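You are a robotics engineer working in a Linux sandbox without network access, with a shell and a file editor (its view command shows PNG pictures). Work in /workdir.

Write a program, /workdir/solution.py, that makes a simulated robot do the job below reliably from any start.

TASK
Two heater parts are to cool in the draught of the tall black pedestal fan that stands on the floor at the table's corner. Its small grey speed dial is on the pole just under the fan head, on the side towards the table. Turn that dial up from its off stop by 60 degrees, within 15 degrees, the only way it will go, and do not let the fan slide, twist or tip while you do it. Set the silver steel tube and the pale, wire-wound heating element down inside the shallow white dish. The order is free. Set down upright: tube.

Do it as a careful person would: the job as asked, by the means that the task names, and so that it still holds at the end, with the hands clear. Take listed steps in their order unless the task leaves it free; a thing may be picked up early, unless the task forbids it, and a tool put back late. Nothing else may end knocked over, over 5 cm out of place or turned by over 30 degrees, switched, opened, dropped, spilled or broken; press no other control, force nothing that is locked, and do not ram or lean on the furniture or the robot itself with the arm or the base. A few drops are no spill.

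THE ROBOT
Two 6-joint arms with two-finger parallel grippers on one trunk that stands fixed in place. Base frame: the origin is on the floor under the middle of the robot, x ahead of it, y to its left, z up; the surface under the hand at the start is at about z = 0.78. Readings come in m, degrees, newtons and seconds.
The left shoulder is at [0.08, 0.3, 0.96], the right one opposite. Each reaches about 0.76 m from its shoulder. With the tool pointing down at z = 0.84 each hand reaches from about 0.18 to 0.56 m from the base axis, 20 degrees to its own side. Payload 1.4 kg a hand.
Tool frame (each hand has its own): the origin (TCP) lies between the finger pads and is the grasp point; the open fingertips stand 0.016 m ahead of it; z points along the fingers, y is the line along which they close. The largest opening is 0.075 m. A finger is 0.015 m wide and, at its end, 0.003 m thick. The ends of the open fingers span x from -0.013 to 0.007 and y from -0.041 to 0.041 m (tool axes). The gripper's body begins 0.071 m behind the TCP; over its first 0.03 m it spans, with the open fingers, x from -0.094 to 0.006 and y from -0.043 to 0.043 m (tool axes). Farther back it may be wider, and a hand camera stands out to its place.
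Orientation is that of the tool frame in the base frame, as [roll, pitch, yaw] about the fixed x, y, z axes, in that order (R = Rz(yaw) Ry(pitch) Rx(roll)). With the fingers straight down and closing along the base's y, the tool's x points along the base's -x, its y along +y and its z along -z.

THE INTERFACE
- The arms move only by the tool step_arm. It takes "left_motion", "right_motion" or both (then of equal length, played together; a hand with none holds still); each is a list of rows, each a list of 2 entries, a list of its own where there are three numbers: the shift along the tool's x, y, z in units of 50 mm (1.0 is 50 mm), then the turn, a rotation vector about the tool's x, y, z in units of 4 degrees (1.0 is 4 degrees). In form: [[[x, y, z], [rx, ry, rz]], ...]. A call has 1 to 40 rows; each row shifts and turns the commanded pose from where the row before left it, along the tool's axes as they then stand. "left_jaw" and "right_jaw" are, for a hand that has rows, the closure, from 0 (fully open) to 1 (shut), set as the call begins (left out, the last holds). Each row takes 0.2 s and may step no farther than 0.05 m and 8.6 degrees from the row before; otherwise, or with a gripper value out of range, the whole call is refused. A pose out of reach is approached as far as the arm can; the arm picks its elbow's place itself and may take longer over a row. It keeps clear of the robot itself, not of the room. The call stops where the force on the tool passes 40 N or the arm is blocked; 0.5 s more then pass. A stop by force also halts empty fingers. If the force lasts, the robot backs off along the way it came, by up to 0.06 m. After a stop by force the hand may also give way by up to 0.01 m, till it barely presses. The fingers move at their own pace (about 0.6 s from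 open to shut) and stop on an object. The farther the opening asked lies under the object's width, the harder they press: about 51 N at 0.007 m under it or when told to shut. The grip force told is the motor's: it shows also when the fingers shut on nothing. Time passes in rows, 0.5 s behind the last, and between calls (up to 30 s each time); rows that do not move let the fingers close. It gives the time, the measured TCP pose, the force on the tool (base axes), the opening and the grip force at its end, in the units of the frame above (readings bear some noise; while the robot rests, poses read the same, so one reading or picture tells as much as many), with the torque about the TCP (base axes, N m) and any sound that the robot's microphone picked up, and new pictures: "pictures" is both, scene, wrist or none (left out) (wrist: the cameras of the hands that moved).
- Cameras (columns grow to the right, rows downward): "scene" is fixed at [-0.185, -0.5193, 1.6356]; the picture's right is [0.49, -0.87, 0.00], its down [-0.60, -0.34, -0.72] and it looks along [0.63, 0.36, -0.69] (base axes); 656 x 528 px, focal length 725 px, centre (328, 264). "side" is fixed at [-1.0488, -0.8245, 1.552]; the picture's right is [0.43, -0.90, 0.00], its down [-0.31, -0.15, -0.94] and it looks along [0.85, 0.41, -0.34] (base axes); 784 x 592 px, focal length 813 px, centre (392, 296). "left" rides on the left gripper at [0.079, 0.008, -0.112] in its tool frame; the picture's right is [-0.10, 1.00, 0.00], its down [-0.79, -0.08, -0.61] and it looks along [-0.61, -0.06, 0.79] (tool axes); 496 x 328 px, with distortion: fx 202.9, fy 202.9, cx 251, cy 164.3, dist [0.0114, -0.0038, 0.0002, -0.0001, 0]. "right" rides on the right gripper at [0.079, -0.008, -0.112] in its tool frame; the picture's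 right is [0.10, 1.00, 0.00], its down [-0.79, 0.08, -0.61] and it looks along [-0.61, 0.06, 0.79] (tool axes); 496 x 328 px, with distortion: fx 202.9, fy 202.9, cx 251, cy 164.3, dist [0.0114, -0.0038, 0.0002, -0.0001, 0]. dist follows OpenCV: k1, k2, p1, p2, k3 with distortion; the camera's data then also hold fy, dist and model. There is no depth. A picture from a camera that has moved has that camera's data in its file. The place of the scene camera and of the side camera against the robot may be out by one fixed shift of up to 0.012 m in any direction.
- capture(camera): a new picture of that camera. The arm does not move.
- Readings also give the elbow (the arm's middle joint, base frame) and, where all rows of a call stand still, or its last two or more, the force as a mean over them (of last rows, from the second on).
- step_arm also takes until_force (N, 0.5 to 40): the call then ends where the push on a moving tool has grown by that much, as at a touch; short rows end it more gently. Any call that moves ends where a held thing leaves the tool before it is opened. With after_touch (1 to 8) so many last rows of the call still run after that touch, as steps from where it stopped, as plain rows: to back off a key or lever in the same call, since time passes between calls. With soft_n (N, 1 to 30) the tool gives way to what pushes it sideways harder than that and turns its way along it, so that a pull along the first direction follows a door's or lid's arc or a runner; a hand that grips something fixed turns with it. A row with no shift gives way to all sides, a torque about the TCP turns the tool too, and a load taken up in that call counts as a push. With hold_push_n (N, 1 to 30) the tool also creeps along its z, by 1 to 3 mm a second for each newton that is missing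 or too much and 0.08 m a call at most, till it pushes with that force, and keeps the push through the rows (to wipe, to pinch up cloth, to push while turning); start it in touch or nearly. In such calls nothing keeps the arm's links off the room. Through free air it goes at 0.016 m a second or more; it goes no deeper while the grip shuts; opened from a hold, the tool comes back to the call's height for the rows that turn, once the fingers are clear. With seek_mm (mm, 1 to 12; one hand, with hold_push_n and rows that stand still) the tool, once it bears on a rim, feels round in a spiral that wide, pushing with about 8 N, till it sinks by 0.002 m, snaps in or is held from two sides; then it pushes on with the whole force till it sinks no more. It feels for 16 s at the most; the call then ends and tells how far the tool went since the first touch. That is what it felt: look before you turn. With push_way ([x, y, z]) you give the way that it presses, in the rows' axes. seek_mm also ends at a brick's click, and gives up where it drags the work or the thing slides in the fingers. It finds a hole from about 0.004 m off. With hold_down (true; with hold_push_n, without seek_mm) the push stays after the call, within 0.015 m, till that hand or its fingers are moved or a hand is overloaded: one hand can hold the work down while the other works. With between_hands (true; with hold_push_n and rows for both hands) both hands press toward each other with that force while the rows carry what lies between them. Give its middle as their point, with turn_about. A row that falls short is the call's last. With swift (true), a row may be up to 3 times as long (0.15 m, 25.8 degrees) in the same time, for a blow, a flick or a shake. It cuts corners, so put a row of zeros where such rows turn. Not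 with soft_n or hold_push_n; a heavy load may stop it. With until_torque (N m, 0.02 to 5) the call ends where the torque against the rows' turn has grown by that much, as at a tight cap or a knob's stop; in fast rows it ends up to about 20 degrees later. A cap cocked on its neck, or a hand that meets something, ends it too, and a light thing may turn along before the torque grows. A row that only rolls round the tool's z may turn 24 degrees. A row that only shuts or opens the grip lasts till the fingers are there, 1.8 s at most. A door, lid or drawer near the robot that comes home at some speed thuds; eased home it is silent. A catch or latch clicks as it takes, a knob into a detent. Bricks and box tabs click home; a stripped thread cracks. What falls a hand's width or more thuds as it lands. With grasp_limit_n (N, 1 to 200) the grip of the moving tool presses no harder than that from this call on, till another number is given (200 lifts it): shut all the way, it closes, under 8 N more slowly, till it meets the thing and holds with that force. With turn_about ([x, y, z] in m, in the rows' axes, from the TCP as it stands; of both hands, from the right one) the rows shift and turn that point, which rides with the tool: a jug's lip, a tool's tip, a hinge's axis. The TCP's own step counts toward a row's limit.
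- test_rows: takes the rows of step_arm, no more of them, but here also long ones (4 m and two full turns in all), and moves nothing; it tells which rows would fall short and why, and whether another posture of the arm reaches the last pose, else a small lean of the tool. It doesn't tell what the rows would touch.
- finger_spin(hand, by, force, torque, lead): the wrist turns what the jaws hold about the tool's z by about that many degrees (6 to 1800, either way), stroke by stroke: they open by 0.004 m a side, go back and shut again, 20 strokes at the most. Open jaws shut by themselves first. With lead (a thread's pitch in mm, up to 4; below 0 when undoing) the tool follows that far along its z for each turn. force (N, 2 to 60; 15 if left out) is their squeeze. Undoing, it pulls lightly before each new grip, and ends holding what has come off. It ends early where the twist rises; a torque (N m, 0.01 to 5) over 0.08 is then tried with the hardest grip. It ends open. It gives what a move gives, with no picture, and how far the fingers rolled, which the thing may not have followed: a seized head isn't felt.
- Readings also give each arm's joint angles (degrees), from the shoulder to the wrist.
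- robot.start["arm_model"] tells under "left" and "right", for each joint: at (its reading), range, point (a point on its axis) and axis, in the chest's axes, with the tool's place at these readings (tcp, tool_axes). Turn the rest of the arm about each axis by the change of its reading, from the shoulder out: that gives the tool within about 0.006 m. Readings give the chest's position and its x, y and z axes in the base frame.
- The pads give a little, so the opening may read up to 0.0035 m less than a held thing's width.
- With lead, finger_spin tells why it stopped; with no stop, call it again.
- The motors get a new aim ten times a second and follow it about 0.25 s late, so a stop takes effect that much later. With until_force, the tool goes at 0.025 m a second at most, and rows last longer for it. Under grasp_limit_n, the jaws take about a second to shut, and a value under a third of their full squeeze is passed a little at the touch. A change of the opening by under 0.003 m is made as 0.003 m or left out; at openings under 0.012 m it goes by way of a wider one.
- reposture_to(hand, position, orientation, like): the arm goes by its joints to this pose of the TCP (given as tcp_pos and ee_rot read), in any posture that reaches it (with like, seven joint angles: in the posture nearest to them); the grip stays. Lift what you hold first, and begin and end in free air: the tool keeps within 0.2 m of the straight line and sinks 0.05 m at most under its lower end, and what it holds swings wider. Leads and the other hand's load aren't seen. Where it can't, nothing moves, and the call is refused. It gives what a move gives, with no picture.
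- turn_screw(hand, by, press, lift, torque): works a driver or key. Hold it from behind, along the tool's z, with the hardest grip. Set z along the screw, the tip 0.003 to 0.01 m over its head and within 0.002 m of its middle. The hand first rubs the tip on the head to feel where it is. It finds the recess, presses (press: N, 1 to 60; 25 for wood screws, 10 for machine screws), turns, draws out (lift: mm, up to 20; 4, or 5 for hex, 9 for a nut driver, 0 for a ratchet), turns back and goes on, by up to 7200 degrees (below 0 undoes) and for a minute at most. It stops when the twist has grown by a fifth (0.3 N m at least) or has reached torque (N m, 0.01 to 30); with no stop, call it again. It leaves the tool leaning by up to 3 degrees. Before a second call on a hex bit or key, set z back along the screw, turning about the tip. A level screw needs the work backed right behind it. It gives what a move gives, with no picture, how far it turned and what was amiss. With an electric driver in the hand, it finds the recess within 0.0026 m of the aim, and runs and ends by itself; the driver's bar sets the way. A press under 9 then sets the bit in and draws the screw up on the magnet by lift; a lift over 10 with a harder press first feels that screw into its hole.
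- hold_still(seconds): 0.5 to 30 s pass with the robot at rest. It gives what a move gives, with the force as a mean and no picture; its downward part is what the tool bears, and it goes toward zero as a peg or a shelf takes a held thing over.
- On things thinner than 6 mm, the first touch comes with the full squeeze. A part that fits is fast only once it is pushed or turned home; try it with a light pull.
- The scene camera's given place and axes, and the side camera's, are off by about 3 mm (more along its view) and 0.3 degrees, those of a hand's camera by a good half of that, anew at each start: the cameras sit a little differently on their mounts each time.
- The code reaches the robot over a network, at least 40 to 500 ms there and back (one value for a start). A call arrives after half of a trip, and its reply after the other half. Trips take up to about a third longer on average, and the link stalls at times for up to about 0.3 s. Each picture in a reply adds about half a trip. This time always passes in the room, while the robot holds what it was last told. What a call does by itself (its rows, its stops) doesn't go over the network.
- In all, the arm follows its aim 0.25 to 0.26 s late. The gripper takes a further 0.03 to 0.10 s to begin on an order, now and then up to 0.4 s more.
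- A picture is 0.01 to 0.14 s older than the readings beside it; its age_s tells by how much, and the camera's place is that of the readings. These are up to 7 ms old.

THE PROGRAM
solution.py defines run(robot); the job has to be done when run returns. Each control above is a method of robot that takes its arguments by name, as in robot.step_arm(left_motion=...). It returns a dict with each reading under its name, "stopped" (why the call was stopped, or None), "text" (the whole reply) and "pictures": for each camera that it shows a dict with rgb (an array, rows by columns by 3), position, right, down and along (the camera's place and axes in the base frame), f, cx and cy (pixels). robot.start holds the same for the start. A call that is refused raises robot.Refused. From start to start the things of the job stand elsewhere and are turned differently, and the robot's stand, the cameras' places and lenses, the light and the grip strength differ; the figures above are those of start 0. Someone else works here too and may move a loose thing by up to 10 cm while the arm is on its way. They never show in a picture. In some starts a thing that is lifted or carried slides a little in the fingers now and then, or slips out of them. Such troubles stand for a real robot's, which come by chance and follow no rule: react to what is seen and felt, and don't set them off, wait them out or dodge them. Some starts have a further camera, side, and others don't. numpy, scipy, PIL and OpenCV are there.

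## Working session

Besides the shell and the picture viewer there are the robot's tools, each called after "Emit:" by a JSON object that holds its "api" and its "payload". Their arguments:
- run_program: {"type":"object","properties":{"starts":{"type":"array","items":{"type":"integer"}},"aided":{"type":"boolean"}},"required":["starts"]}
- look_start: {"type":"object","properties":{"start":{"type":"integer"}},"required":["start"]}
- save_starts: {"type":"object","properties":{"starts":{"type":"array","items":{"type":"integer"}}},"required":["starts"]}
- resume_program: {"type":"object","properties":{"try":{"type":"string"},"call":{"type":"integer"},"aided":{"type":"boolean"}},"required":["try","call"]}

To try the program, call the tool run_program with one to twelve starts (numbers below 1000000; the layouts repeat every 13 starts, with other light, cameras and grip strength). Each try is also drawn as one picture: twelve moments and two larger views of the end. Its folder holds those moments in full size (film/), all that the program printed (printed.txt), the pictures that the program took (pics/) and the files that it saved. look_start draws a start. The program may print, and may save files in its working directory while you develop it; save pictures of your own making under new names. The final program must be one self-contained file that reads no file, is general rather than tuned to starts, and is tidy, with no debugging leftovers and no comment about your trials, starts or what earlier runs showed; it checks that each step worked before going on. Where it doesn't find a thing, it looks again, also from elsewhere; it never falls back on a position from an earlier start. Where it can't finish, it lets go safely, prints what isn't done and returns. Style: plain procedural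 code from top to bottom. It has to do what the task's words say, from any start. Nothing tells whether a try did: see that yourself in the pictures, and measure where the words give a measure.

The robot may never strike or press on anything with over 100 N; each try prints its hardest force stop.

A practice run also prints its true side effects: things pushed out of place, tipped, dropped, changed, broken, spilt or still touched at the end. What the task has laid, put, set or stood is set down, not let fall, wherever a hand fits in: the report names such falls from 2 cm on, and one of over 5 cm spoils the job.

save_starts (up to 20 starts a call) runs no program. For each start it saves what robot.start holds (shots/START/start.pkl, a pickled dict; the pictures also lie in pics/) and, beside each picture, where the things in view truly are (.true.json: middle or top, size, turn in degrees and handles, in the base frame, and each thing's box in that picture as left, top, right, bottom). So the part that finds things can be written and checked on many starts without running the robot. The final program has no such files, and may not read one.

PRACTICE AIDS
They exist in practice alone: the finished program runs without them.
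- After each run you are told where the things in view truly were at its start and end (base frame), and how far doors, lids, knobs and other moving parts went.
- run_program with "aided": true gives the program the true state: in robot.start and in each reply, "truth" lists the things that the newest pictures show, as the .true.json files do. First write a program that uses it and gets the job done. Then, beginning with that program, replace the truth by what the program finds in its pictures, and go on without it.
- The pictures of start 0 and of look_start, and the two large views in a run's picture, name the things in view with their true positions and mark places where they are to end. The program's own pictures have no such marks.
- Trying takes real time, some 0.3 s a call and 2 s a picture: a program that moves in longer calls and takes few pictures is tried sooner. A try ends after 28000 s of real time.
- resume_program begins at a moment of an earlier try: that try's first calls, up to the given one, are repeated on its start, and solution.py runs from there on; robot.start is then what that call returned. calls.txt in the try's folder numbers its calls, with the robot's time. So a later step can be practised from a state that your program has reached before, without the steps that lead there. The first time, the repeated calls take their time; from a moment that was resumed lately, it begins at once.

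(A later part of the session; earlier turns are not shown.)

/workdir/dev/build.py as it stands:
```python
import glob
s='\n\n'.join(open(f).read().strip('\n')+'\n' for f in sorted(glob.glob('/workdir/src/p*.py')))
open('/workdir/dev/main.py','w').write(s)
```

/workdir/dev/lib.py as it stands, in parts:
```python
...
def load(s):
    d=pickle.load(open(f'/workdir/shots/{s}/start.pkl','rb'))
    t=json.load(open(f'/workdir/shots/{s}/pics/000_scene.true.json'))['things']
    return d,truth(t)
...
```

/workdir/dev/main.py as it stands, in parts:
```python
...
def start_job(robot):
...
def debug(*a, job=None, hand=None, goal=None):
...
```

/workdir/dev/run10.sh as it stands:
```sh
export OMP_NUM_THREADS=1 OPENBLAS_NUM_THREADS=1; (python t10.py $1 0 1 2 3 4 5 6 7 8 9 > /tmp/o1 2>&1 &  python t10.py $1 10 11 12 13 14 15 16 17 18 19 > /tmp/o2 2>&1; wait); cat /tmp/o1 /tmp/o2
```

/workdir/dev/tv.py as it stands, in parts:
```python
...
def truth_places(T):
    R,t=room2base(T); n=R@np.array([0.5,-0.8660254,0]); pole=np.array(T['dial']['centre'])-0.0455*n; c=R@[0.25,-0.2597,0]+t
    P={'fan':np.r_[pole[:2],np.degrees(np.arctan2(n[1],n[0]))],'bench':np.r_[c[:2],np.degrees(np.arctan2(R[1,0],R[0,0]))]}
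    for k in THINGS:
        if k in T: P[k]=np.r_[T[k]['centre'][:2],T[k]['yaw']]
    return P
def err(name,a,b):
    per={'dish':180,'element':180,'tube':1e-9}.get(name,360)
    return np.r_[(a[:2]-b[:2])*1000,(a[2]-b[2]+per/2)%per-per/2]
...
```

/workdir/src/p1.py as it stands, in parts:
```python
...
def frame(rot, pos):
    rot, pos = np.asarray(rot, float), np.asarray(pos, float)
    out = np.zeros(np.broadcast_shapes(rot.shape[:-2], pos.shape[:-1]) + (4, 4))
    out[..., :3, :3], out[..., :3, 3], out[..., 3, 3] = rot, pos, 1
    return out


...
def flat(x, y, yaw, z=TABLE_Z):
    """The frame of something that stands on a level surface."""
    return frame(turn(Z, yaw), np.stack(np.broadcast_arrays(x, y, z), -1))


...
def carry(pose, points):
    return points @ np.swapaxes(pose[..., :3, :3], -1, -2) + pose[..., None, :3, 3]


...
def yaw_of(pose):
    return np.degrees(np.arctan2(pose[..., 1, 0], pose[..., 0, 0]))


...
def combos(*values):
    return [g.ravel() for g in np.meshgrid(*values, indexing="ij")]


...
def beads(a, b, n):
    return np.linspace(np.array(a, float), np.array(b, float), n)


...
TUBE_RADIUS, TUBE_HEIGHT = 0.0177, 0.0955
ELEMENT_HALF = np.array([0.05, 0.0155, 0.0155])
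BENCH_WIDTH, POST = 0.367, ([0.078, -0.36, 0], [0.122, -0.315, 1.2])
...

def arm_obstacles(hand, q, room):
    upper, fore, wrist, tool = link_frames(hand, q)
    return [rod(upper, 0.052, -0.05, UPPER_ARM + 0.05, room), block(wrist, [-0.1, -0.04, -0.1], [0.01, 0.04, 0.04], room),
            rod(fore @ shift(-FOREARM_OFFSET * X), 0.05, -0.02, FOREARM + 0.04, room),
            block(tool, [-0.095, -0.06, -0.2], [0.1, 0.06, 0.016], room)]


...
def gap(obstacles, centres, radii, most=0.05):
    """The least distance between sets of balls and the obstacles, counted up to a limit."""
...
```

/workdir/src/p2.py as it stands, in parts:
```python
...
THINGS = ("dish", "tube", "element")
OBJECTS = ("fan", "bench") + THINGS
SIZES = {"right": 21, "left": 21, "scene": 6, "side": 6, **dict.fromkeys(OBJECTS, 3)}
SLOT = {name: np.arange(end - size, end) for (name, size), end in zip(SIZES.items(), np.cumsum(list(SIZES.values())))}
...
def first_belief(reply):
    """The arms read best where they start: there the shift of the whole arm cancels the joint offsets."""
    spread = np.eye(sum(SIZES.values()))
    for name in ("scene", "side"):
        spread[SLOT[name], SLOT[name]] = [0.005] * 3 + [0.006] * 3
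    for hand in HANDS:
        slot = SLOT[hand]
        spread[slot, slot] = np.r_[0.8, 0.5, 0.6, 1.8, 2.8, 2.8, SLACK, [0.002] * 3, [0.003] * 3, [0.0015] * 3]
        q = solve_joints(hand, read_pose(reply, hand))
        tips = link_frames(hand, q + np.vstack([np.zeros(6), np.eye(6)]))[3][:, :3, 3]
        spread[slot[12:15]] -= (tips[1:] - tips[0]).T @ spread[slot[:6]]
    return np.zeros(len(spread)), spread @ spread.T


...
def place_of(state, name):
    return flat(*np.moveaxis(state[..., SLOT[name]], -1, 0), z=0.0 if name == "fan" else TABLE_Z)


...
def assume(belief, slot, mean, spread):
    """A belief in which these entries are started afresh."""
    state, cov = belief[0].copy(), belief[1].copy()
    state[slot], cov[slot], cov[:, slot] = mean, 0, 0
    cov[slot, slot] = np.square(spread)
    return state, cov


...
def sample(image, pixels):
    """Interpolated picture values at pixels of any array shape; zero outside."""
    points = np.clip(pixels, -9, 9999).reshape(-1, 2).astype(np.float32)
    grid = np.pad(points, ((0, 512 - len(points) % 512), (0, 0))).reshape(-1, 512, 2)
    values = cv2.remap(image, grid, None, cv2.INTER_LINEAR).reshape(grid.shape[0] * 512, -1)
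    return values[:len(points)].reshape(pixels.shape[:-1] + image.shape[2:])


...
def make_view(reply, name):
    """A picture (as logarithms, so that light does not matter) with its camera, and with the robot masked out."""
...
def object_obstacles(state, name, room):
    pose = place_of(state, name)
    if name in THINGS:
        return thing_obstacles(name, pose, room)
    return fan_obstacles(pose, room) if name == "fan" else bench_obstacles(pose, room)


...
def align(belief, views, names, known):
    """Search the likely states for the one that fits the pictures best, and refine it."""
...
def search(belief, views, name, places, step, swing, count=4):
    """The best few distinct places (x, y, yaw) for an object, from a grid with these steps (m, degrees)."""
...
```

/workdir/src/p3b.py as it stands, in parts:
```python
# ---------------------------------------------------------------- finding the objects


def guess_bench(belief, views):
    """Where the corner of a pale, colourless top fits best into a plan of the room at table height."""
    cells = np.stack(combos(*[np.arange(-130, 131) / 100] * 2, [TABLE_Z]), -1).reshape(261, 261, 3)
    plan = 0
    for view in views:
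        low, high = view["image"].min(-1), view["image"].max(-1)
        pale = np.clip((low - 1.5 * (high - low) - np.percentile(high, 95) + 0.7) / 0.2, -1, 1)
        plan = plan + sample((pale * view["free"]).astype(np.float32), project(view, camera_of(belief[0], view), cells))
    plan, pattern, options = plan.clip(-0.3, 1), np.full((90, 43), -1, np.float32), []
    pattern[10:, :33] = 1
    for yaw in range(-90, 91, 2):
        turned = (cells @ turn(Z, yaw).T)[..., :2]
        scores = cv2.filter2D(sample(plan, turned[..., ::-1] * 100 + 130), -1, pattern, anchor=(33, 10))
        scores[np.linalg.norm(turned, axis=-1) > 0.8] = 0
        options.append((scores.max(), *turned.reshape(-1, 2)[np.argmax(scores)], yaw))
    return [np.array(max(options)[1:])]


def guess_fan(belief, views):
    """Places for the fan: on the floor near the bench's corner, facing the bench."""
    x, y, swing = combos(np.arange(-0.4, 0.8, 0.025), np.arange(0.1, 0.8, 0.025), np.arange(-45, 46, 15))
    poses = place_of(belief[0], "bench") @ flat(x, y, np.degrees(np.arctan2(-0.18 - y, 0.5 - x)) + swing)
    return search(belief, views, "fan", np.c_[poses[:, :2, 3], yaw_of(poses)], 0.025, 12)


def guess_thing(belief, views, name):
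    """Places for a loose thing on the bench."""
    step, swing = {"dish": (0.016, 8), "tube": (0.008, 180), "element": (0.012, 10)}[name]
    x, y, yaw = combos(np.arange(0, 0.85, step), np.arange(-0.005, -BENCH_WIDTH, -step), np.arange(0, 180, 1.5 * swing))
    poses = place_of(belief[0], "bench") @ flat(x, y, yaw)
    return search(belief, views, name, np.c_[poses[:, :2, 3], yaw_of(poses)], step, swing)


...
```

```bash
cd /workdir; python - <<'E'
p=open('/workdir/src/p3b.py').read()
p=p.replace("np.full((90, 43), -1, np.float32), []\n    pattern[10:, :33] = 1","np.full((140, 43), -1, np.float32), []\n    pattern[20:, :33] = 1")
p=p.replace('''        scores = cv2.filter2D(sample(plan, turned[..., ::-1] * 100 + 130), -1, pattern, anchor=(33, 10))
''','''        scores = cv2.filter2D(sample(plan, turned[..., ::-1] * 100 + 130), -1, pattern, None, (33, 20), 0, cv2.BORDER_CONSTANT)
''')
a=p.index('def guess_thing')
p=p[:a]+'''def guess_thing(belief, views, name, known):
    """Places for a loose thing on the bench, clear of the known ones."""
    step, swing = {"dish": (0.016, 8), "tube": (0.008, 180), "element": (0.012, 10)}[name]
    x, y, yaw = combos(np.arange(0, 0.85, step), np.arange(-0.005, -BENCH_WIDTH, -step), np.arange(0, 180, 1.5 * swing))
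    poses = place_of(belief[0], "bench") @ flat(x, y, yaw, 0)
    if name != "dish":
        taken = [o for other in known for o in object_obstacles(belief[0], other, 0)]
        poses = poses[gap(taken, carry(poses, thing_balls(name)[:, :3] + 0.005 * Z), 0) > 0.003]
    return search(belief, views, name, np.c_[poses[:, :2, 3], yaw_of(poses)], step, swing)


def find(belief, views, name, known):
    """The place where an object shows best in these pictures, or None if it shows too poorly."""
    if name in THINGS:
        guesses = guess_thing(belief, views, name, known)
    else:
        guesses = guess_fan(belief, views) if name == "fan" else guess_bench(belief, views)
    fits = [align(assume(belief, SLOT[name], guess, FRESH[name]), views, [name], known + [name]) for guess in guesses]
    belief, score, tally = max(fits, key=lambda fit: fit[1])
    found, visible = tally[name]
    debug("find", name, belief[0][SLOT[name]], round(score), tally[name].round(), [round(f[1]) for f in fits])
    return belief[0][SLOT[name]] if found > max(25, 0.55 * visible) else None


def study(job, views, wanted=()):
    """Bring the belief up to these pictures: give up the things that are no longer in their places, and search for
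    the wanted objects that are missing. Returns the names of the objects that show well."""
    before, untried, changed = job["belief"], list(wanted), True
    while changed:
        known = job["known"]
        job["belief"], _, tally = align(before, views, known, known) if known else (before, 0, {})
        debug("tally", {name: t.round().tolist() for name, t in tally.items()})
        gone = [name for name in known if name in THINGS and tally[name][0] < 0.45 * tally[name][1] - 6]
        job["known"], changed = [name for name in known if name not in gone], bool(gone)
        for name in [name for name in untried if name not in known]:
            if changed or (name != "bench" and "bench" not in known):
                break
            untried.remove(name)
            spot = find((job["belief"][0], job["belief"][1] + 0.1 * before[1]), views, name, known)
            if spot is not None:
                before, job["known"], changed = assume(before, SLOT[name], spot, FRESH[name]), known + [name], True
    return [name for name, (found, visible) in tally.items() if found > max(12, 0.45 * visible)]
'''
p=p.replace('''the objects

''','''the objects

FRESH = {"bench": [0.02, 0.02, 2], "fan": [0.015, 0.015, 6], "dish": [0.01, 0.01, 5], "tube": [0.008, 0.008, 5],
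         "element": [0.008, 0.008, 6]}

''',1)
open('/workdir/src/p3b.py','w').write(p)
p=open('/workdir/src/p1.py').read()
p=p.replace('''def arm_obstacles(''','''def thing_balls(name):
    """Balls that cover a part, in its own frame."""
    if name == "tube":
        return beads([0, 0, 0.017, 0.021], [0, 0, TUBE_HEIGHT - 0.015, 0.02], 5)
    return beads([-0.036, 0, ELEMENT_HALF[2], 0.02], [0.036, 0, ELEMENT_HALF[2], 0.02], 5)


def arm_obstacles(''')
open('/workdir/src/p1.py','w').write(p)
p=open('/workdir/src/p2.py').read()
p=p.replace("[0.005] * 3 + [0.006] * 3","[0.005] * 3 + [0.007] * 3").replace('OBJECTS = ("fan", "bench") + THINGS','OBJECTS = ("bench", "fan") + THINGS')
open('/workdir/src/p2.py','w').write(p)
E
cd dev; python build.py; cat > t10.py <<'E'
from tv import *
D=[]; main.debug=lambda *a,**k: D.append(a)
side=int(sys.argv[1])
for s in map(int,sys.argv[2:]):
    d,T=load(s); P=truth_places(T)
    class R: start=d
    job=start_job(R); views=[make_view(d,c) for c in d['pictures'] if side or c!='side']; out=''; t=time.time(); D.clear()
    study(job,views,OBJECTS); tal=[a for a in D if a[0]=='tally'][-1][1]
    for n in OBJECTS:
        a=[a for a in D if a[0]=='find' and a[1]==n]
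        if not a: continue
        a=a[-1]; ok=n in job['known']; e=err(n,job['belief'][0][SLOT[n]] if ok else a[2],P[n]).round().astype(int)
        out+=' | %s%s %d,%d,%d %d/%d'%('' if ok else '!',n[:2],*e,*(tal[n] if ok else a[4]))
    print(s,'%.0fs'%(time.time()-t),out,flush=True)
E
sh run10.sh 0
```

```text
0 12s  | be 34,-6,0 45/98 | fa 15,-3,0 157/284 | di 10,-6,0 105/174 | tu 11,-4,0 52/96 | el 10,-5,0 77/118
1 12s  | be 14,7,-2 43/92 | fa 20,11,0 168/302 | di 12,-2,-1 82/113 | tu -2,-2,0 82/142 | el 6,0,-1 85/120
2 12s  | be -7,1,0 65/94 | fa -2,-1,0 245/328 | di -3,-3,-1 90/114 | tu -3,-3,0 81/106 | el -2,0,-4 58/107
3 1s  | !be -17,33,-6 54/122
4 10s  | be -6,-7,1 56/90 | fa -7,-5,-3 191/317 | di -1,1,0 142/171 | tu -1,3,0 74/140 | !el -24,-192,-75 44/108
5 12s  | be -3,-4,0 78/106 | fa 0,-2,0 188/247 | di 1,-6,0 143/229 | tu 1,-1,0 80/137 | el 1,-7,0 58/89
6 11s  | be 16,-2,0 66/101 | fa 6,10,-8 144/162 | di 6,6,0 127/184 | tu 6,7,0 77/142 | el 5,6,0 111/139
7 9s  | be -3,18,0 76/125 | fa -3,13,10 167/275 | di -3,12,0 110/142 | !tu 225,-46,0 28/71 | !el -3,11,0 73/137
8 12s  | be -2,1,0 117/127 | fa -1,-1,0 219/299 | di -2,-2,0 108/129 | tu -1,0,0 85/121 | el -1,1,0 108/133
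9 12s  | be -9,2,0 77/113 | fa -10,5,3 156/283 | di -9,3,0 128/174 | tu -8,2,0 95/142 | el -5,7,0 63/118
10 12s  | be 1,2,0 68/90 | fa 2,2,0 232/294 | di 0,0,0 94/116 | tu 1,1,0 51/75 | el 1,1,0 108/140
11 12s  | be 8,3,0 67/101 | fa 4,-6,0 193/298 | di 7,-8,1 110/149 | tu 6,-10,0 54/71 | el -6,8,-2 98/180
12 12s  | be -2,3,0 91/125 | fa 0,-1,0 197/251 | di 4,-3,1 166/253 | tu 3,-4,0 50/71 | el 0,3,0 97/142
13 11s  | be -11,-41,1 42/120 | fa 19,-3,-1 219/309 | di 12,-10,0 135/200 | tu 10,-7,0 53/72 | el 7,-6,-3 61/116
14 12s  | be 2,-2,0 58/75 | fa 3,-2,1 179/314 | di 0,-4,0 75/103 | tu 1,-1,0 117/143 | el 1,0,0 95/116
15 12s  | be -1,-2,0 78/100 | fa 0,-5,0 258/320 | di 1,-5,0 117/140 | tu 1,-4,0 83/110 | el 0,-3,0 113/139
16 12s  | be 1,23,0 39/76 | fa 2,2,-1 191/276 | di -3,-7,0 61/99 | tu 2,0,0 58/78 | el 1,-3,5 58/100
17 11s  | be -2,-4,0 76/102 | fa 0,-5,0 226/302 | di -1,-7,0 138/168 | tu -1,-5,0 76/137 | !el 156,-333,9 49/97
18 10s  | be 1,13,0 96/125 | fa -1,9,0 156/257 | di 1,8,0 147/253 | tu 1,2,0 40/71 | !el 81,83,33 52/136
19 11s  | be 1,14,0 94/105 | fa -2,17,-1 153/199 | di 2,10,0 154/218 | tu 4,10,0 62/120 | el 2,9,0 107/138
```

```bash
cd /workdir; ls src dev runs; wc -l src/*.py
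```

```text
dev:
__pycache__
a1.py
a10.py
a11.py
a2.py
a3.py
a4.py
a5.py
a6.py
a7.py
a8.py
a9.py
build.py
bundle.pkl
bundle.py
bundle2.pkl
bundle3.pkl
bundle3.py
bundle4.pkl
bundle4.py
core.py
d1.py
d2.py
dialplan.py
err_002_start0.pkl
err_004_start0.pkl
errstudy.py
ex.py
g1.py
g2.py
g3.py
harness.py
k1.py
lag.py
lib.py
m1.py
m2.py
m3.py
main.py
ptr.pkl
run10.sh
t1.py
t10.py
t11.py
t2.py
t3.py
t4.py
t5.py
t6.py
t7.py
t8.py
t9.py
tv.py
v1.py
v2.py
v3.py
v4.py
vis.py

runs:
002_start0
003_start0
003_start8
004_start0
004_start8
005_start0
005_start6
005_start8
006_start0
006_start1
006_start5
007_start0
008_start1
008_start3
008_start5
008_start6
008_start8

src:
p1.py
p2.py
p3.py
p3b.py
p4.py
p9.py
  283 src/p1.py
  373 src/p2.py
  142 src/p3.py
   73 src/p3b.py
  123 src/p4.py
    8 src/p9.py
 1002 total
```

```bash
cd /workdir; cat src/p1.py
```

```text
import numpy as np
import cv2
from scipy.sparse import csr_matrix
from scipy.sparse.csgraph import dijkstra
from scipy.spatial import cKDTree
from scipy.spatial.transform import Rotation

# ---------------------------------------------------------------- geometry

X, Y, Z = np.eye(3)
TABLE_Z = 0.78


def turn(axis, angle):
    """Rotation matrices about a unit axis; the angle (degrees) may be an array."""
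    a = np.radians(np.asarray(angle, float))[..., None, None]
    k = np.cross(np.eye(3), axis)
    return np.eye(3) + np.sin(a) * k + (1 - np.cos(a)) * (k @ k)


def frame(rot, pos):
    rot, pos = np.asarray(rot, float), np.asarray(pos, float)
    out = np.zeros(np.broadcast_shapes(rot.shape[:-2], pos.shape[:-1]) + (4, 4))
    out[..., :3, :3], out[..., :3, 3], out[..., 3, 3] = rot, pos, 1
    return out


def shift(pos):
    return frame(np.eye(3), pos)


def flat(x, y, yaw, z=TABLE_Z):
    """The frame of something that stands on a level surface."""
    return frame(turn(Z, yaw), np.stack(np.broadcast_arrays(x, y, z), -1))


def inverse(pose):
    rot = np.swapaxes(pose[..., :3, :3], -1, -2)
    return frame(rot, -(rot @ pose[..., :3, 3:])[..., 0])


def carry(pose, points):
    return points @ np.swapaxes(pose[..., :3, :3], -1, -2) + pose[..., None, :3, 3]


def rotvec(rot):
    return Rotation.from_matrix(rot).as_rotvec()


def rotmat(vec):
    return Rotation.from_rotvec(vec).as_matrix()


def yaw_of(pose):
    return np.degrees(np.arctan2(pose[..., 1, 0], pose[..., 0, 0]))


def unit(v):
    return v / np.maximum(np.linalg.norm(v, axis=-1, keepdims=True), 1e-12)


def between(a, b, s):
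    """Poses at the fractions s of the straight way from a to b."""
    s = np.asarray(s, float)[:, None]
    vec = rotvec(a[:3, :3].T @ b[:3, :3])
    return frame(a[:3, :3] @ rotmat(s * vec), a[:3, 3] + s * (b[:3, 3] - a[:3, 3]))


def apart(a, b):
    """Distance (m) and angle (degrees) between poses."""
    cos = ((a[..., :3, :3] * b[..., :3, :3]).sum((-1, -2)) - 1) / 2
    return np.linalg.norm(a[..., :3, 3] - b[..., :3, 3], axis=-1), np.degrees(np.arccos(np.clip(cos, -1, 1)))


def combos(*values):
    return [g.ravel() for g in np.meshgrid(*values, indexing="ij")]


# ---------------------------------------------------------------- the arms

HANDS = ("right", "left")
SIDE = {"right": -1, "left": 1}
UPPER_ARM, FOREARM, FOREARM_OFFSET, WRIST_LINK = 0.264, 0.245, 0.06, 0.074
WRIST_TO_TCP = np.array([0.044, 0, 0.1663])
JOINT_LOW = np.array([-145, -88, 14, -88, -88, -118.0])
JOINT_HIGH = np.array([145, 118, 175, 88, 88, 118.0])
FULL_OPENING = 0.075


def arm_base(hand):
    return np.array([0.06, 0.3 * SIDE[hand], 0.96])


def link_frames(hand, q):
    """Frames of upper arm, forearm, wrist link and tool for joint angles q (the right arm's signs)."""
    q = np.moveaxis(np.asarray(q, float), -1, 0)
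    upper = frame(turn(Z, q[0]), arm_base(hand)) @ frame(turn(Y, q[1]), 0.02 * X)
    fore = upper @ frame(turn(Y, q[2]), UPPER_ARM * Z)
    wrist = fore @ frame(turn(Y, q[3]), FOREARM * Z - FOREARM_OFFSET * X) @ shift(WRIST_LINK * Z)
    tool = wrist @ frame(turn(X, q[4]) @ turn(Z, q[5]), 0 * Z) @ shift(WRIST_TO_TCP)
    return upper, fore, wrist, tool


def joint_margin(q):
    """How many degrees the joints keep from their limits and from a tight fold (below 0: out of reach)."""
    fold = np.maximum(q[..., 1] + 15, 140 - q[..., 2])
    return np.minimum(np.minimum(q - JOINT_LOW, JOINT_HIGH - q).min(-1), fold)


def solve_joints(hand, pose):
    """The joint angles for tool poses."""
    rot = pose[..., :3, :3]
    w = pose[..., :3, 3] - rot @ WRIST_TO_TCP - arm_base(hand)
    q1 = np.degrees(np.arctan2(w[..., 1], w[..., 0]))
    m = turn(Z, -q1) @ rot
    pitch = np.arctan2(m[..., 0, 2], m[..., 2, 2]) % (2 * np.pi)
    out = np.hypot(w[..., 0], w[..., 1]) - 0.02 - WRIST_LINK * np.sin(pitch)
    up = w[..., 2] - WRIST_LINK * np.cos(pitch)
    fore = np.hypot(FOREARM, FOREARM_OFFSET)
    bend = np.arccos(np.clip((out ** 2 + up ** 2 - UPPER_ARM ** 2 - fore ** 2) / (2 * UPPER_ARM * fore), -1, 1))
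    q2 = np.arctan2(out, up) - np.arctan2(fore * np.sin(bend), UPPER_ARM + fore * np.cos(bend))
    q3 = bend + np.arctan2(FOREARM_OFFSET, FOREARM)
    return np.degrees(np.stack([np.radians(q1), q2, q3, pitch - q2 - q3, -np.arcsin(np.clip(m[..., 1, 2], -1, 1)),
                                np.arctan2(m[..., 1, 0], m[..., 1, 1])], -1))


def beads(a, b, n):
    return np.linspace(np.array(a, float), np.array(b, float), n)


def hand_balls(hand, opening):
    """Balls (x, y, z, radius) in the tool frame that cover the gripper."""
    balls = [beads([-0.044, 0, -0.1, 0.034], [-0.044, 0, -0.166, 0.036], 3),
             beads([0.0, 0.008 * SIDE[hand], -0.12, 0.009], [0.06, 0.008 * SIDE[hand], -0.124, 0.009], 4),
             [[0.087, 0.008 * SIDE[hand], -0.122, 0.018]]]
    for s in (-1, 1):
        y = opening / 2
        balls += [beads([-0.005, s * 0.031, -0.076, 0.015], [-0.082, s * 0.031, -0.076, 0.015], 4),
                  beads([-0.003, s * (y + 0.012), -0.066, 0.013], [-0.082, s * (y + 0.012), -0.066, 0.013], 4),
                  beads([0.003, s * (y + 0.001), 0.013, 0.003], [-0.002, s * (y + 0.009), -0.046, 0.01], 7),
                  beads([-0.006, s * (y + 0.001), 0.011, 0.003], [-0.058, s * (y + 0.009), -0.048, 0.01], 7)]
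    return np.vstack(balls + [[[-0.005, 0, -0.076, 0.015], [-0.082, 0, -0.076, 0.015]]])


LINK_BALLS = (beads([0, 0, 0.05, 0.045], [0, 0, UPPER_ARM, 0.052], 5),
              beads([-FOREARM_OFFSET, 0, 0.03, 0.05], [-FOREARM_OFFSET, 0, FOREARM, 0.042], 6),
              np.array([[-0.03, 0, -0.05, 0.036], [-0.04, 0, 0, 0.036], [-0.07, 0, 0, 0.038]]))


def body_balls(hand, q, opening, load=None):
    """Centres and radii of the balls that cover an arm, its gripper and its load."""
    tool_balls = hand_balls(hand, opening) if load is None else np.vstack([hand_balls(hand, opening), load])
    parts = LINK_BALLS + (tool_balls,)
    centres = [carry(f, b[:, :3]) for f, b in zip(link_frames(hand, q), parts)]
    return np.concatenate(centres, -2), np.concatenate([b[:, 3] for b in parts])


# ---------------------------------------------------------------- obstacles: (shape, frame, half sizes, extra room)

DIAL_Z, DIAL_OUT, DIAL_RADIUS, DIAL_HALF = 0.955, 0.049, 0.0137, 0.0048
POLE_RADIUS, HEAD_Z, CAGE_OUT, CAGE_RADIUS = 0.0167, 1.171, 0.2, 0.29
TUBE_RADIUS, TUBE_HEIGHT = 0.0177, 0.0955
ELEMENT_HALF = np.array([0.05, 0.0155, 0.0155])
BENCH_WIDTH, POST = 0.367, ([0.078, -0.36, 0], [0.122, -0.315, 1.2])
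DISH_HALF, DISH_HEIGHT, DISH_WALL, DISH_FLOOR = np.array([0.095, 0.075]), 0.034, 0.0095, 0.004


def block(pose, low, high, room=0.0):
    low, high = np.array(low, float), np.array(high, float)
    return "block", pose @ shift((low + high) / 2), (high - low) / 2, room


def rod(pose, radius, low, high, room=0.0):
    return "rod", pose @ shift((low + high) / 2 * Z), np.array([radius, radius, (high - low) / 2]), room


def fan_obstacles(fan, room):
    """The fan's frame is on the floor under the pole, with x the way that it blows."""
    head = fan @ frame(turn(Y, 90), HEAD_Z * Z)
    return [rod(fan, POLE_RADIUS, 0, HEAD_Z, room), block(fan, [-0.02, -0.02, 0.91], [0.02, 0.02, 1.0], room + 0.01),
            rod(head, 0.0675, -0.115, 0.12, room), ("cage", *rod(head, CAGE_RADIUS, CAGE_OUT - 0.08, CAGE_OUT + 0.08, room)[1:])]


def bench_obstacles(bench, room):
    """The bench's frame is at the corner of its top, with x along the edge that faces the fan."""
    return [block(bench, [0, -1.2, -0.8], [2.5, 0, 0]), block(bench, *POST, room),
            block(bench, [0, -0.9, 0.48], [2.5, -0.327, 0.55], room)]


def thing_obstacles(name, pose, room):
    if name == "tube":
        return [rod(pose, TUBE_RADIUS + 0.001, 0, TUBE_HEIGHT, room)]
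    if name == "element":
        return [block(pose, -ELEMENT_HALF * [1, 1, 0], ELEMENT_HALF * [1, 1, 2], room)]
    (a, b), w, h = DISH_HALF, DISH_WALL, DISH_HEIGHT
    return [block(pose, [-a, -b, 0], [a, w - b, h], room), block(pose, [-a, b - w, 0], [a, b, h], room),
            block(pose, [-a, -b, 0], [w - a, b, h], room), block(pose, [a - w, -b, 0], [a, b, h], room)]


def thing_balls(name):
    """Balls that cover a part, in its own frame."""
    if name == "tube":
        return beads([0, 0, 0.017, 0.021], [0, 0, TUBE_HEIGHT - 0.015, 0.02], 5)
    return beads([-0.036, 0, ELEMENT_HALF[2], 0.02], [0.036, 0, ELEMENT_HALF[2], 0.02], 5)


def arm_obstacles(hand, q, room):
    upper, fore, wrist, tool = link_frames(hand, q)
    return [rod(upper, 0.052, -0.05, UPPER_ARM + 0.05, room), block(wrist, [-0.1, -0.04, -0.1], [0.01, 0.04, 0.04], room),
            rod(fore @ shift(-FOREARM_OFFSET * X), 0.05, -0.02, FOREARM + 0.04, room),
            block(tool, [-0.095, -0.06, -0.2], [0.1, 0.06, 0.016], room)]


DECK = block(np.eye(4), [-0.1, -0.43, 0.81], [0.155, 0.43, 0.87], 0.005)
MAST = rod(shift([-0.02, 0, 0]), 0.05, 0, 1.7, 0.02)


def distance(obstacle, points):
    shape, pose, half, room = obstacle
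    x, y, z = np.abs(np.tensordot(pose[:3, :3], points - pose[:3, 3], (0, -1)))
    if shape == "block":
        beyond = [x - half[0], y - half[1], z - half[2]]
    else:
        radius = np.sqrt(x * x + y * y)
        depth = half[2] if shape == "rod" else np.interp(radius, [0.145, 0.235, 0.29], [0.08, 0.062, 0.02])
        beyond = [radius - half[0], z - depth]
    return np.sqrt(sum(np.maximum(d, 0) ** 2 for d in beyond)) + np.minimum(np.max(beyond, 0), 0) - room


def gap(obstacles, centres, radii, most=0.05):
    """The least distance between sets of balls and the obstacles, counted up to a limit."""
    points, sizes = centres.reshape(-1, 3), np.broadcast_to(radii, centres.shape[:-1]).ravel()
    columns, margins = np.ascontiguousarray(points.T, np.float32), (sizes + most).astype(np.float32)
    least = np.full(len(points), most)
    for obstacle in obstacles:
        _, pose, half, room = obstacle
        bounds = zip(columns, pose[:3, 3].tolist(), (np.abs(pose[:3, :3]) @ half + room).tolist())
        near = np.flatnonzero(np.all([np.abs(c - middle) - extent < margins for c, middle, extent in bounds], 0))
        least[near] = np.minimum(least[near], distance(obstacle, points[near]) - sizes[near])
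    return least.reshape(centres.shape[:-1]).min(-1)


def clearance(hand, q, opening, obstacles, load=None):
    return gap(obstacles, *body_balls(hand, q, opening, load))


def plan_joint_path(hand, start, goal, opening, obstacles, load=None, wish=0.03):
    """Tool poses along a clear way through joint space, found in a random road map; None if there is none."""
    weight, ends = np.array([1, 1, 0.8, 0.5, 0.4, 0.25]) / 120, np.array([start, goal])
    end_gaps = clearance(hand, ends, opening, obstacles, load)
    least = min(end_gaps.min() - 0.002, 0.005)

    def best_route(nodes, i, j, checks):
        way = np.linspace(nodes[i], nodes[j], checks + 2)[1:-1]
        free = clearance(hand, way, opening, obstacles, load)
        crowding = (np.maximum(1 - free / wish, 0) ** 2).mean(0)
        cost = 0.005 + np.linalg.norm((nodes[i] - nodes[j]) * weight, axis=-1) * (1 + 10 * crowding)
        clear = (free.min(0) > least) & (joint_margin(way).min(0) > -3)
        graph = csr_matrix((cost[clear], (i[clear], j[clear])), (len(nodes), len(nodes)))
        before, route = dijkstra(graph, False, len(nodes) - 1, True)[1], [0]
        while before[route[-1]] >= 0:
            route.append(before[route[-1]])
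        return nodes[route] if len(route) > 1 else None

    direct, rng = np.linspace(start, goal, 40), np.random.default_rng(0)
    enough = np.clip(np.linspace(*end_gaps, 40) - 0.003, least, wish)
    if np.all(clearance(hand, direct, opening, obstacles, load) > enough) and joint_margin(direct).min() > -3:
        return link_frames(hand, direct)[3]
    for count in (250, 500, 800):
        nodes = start + rng.uniform(-0.3, 1.3, (6 * count, 1)).clip(0, 1) * (goal - start)
        nodes += rng.normal(size=nodes.shape) * rng.uniform(3, 35, (len(nodes), 1)) * [0.5, 1, 1, 1, 1, 1]
        nodes = nodes[joint_margin(nodes) > 8]
        nodes = nodes[clearance(hand, nodes, opening, obstacles, load) > least + 0.01]
        nodes = np.vstack([start, nodes[:count], goal])
        j = cKDTree(nodes * weight).query(nodes * weight, min(12, len(nodes)))[1]
        pairs = np.unique(np.sort(np.c_[np.repeat(j[:, 0], j.shape[1] - 1), j[:, 1:].ravel()], 1), axis=0)
        route = best_route(nodes, *pairs.T, 4)
        if route is not None:
            route = best_route(route, *np.triu_indices(len(route), 1), 40)
        if route is not None:
            return link_frames(hand, np.vstack([np.linspace(a, b, 30) for a, b in zip(route, route[1:])]))[3]
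    return None
```

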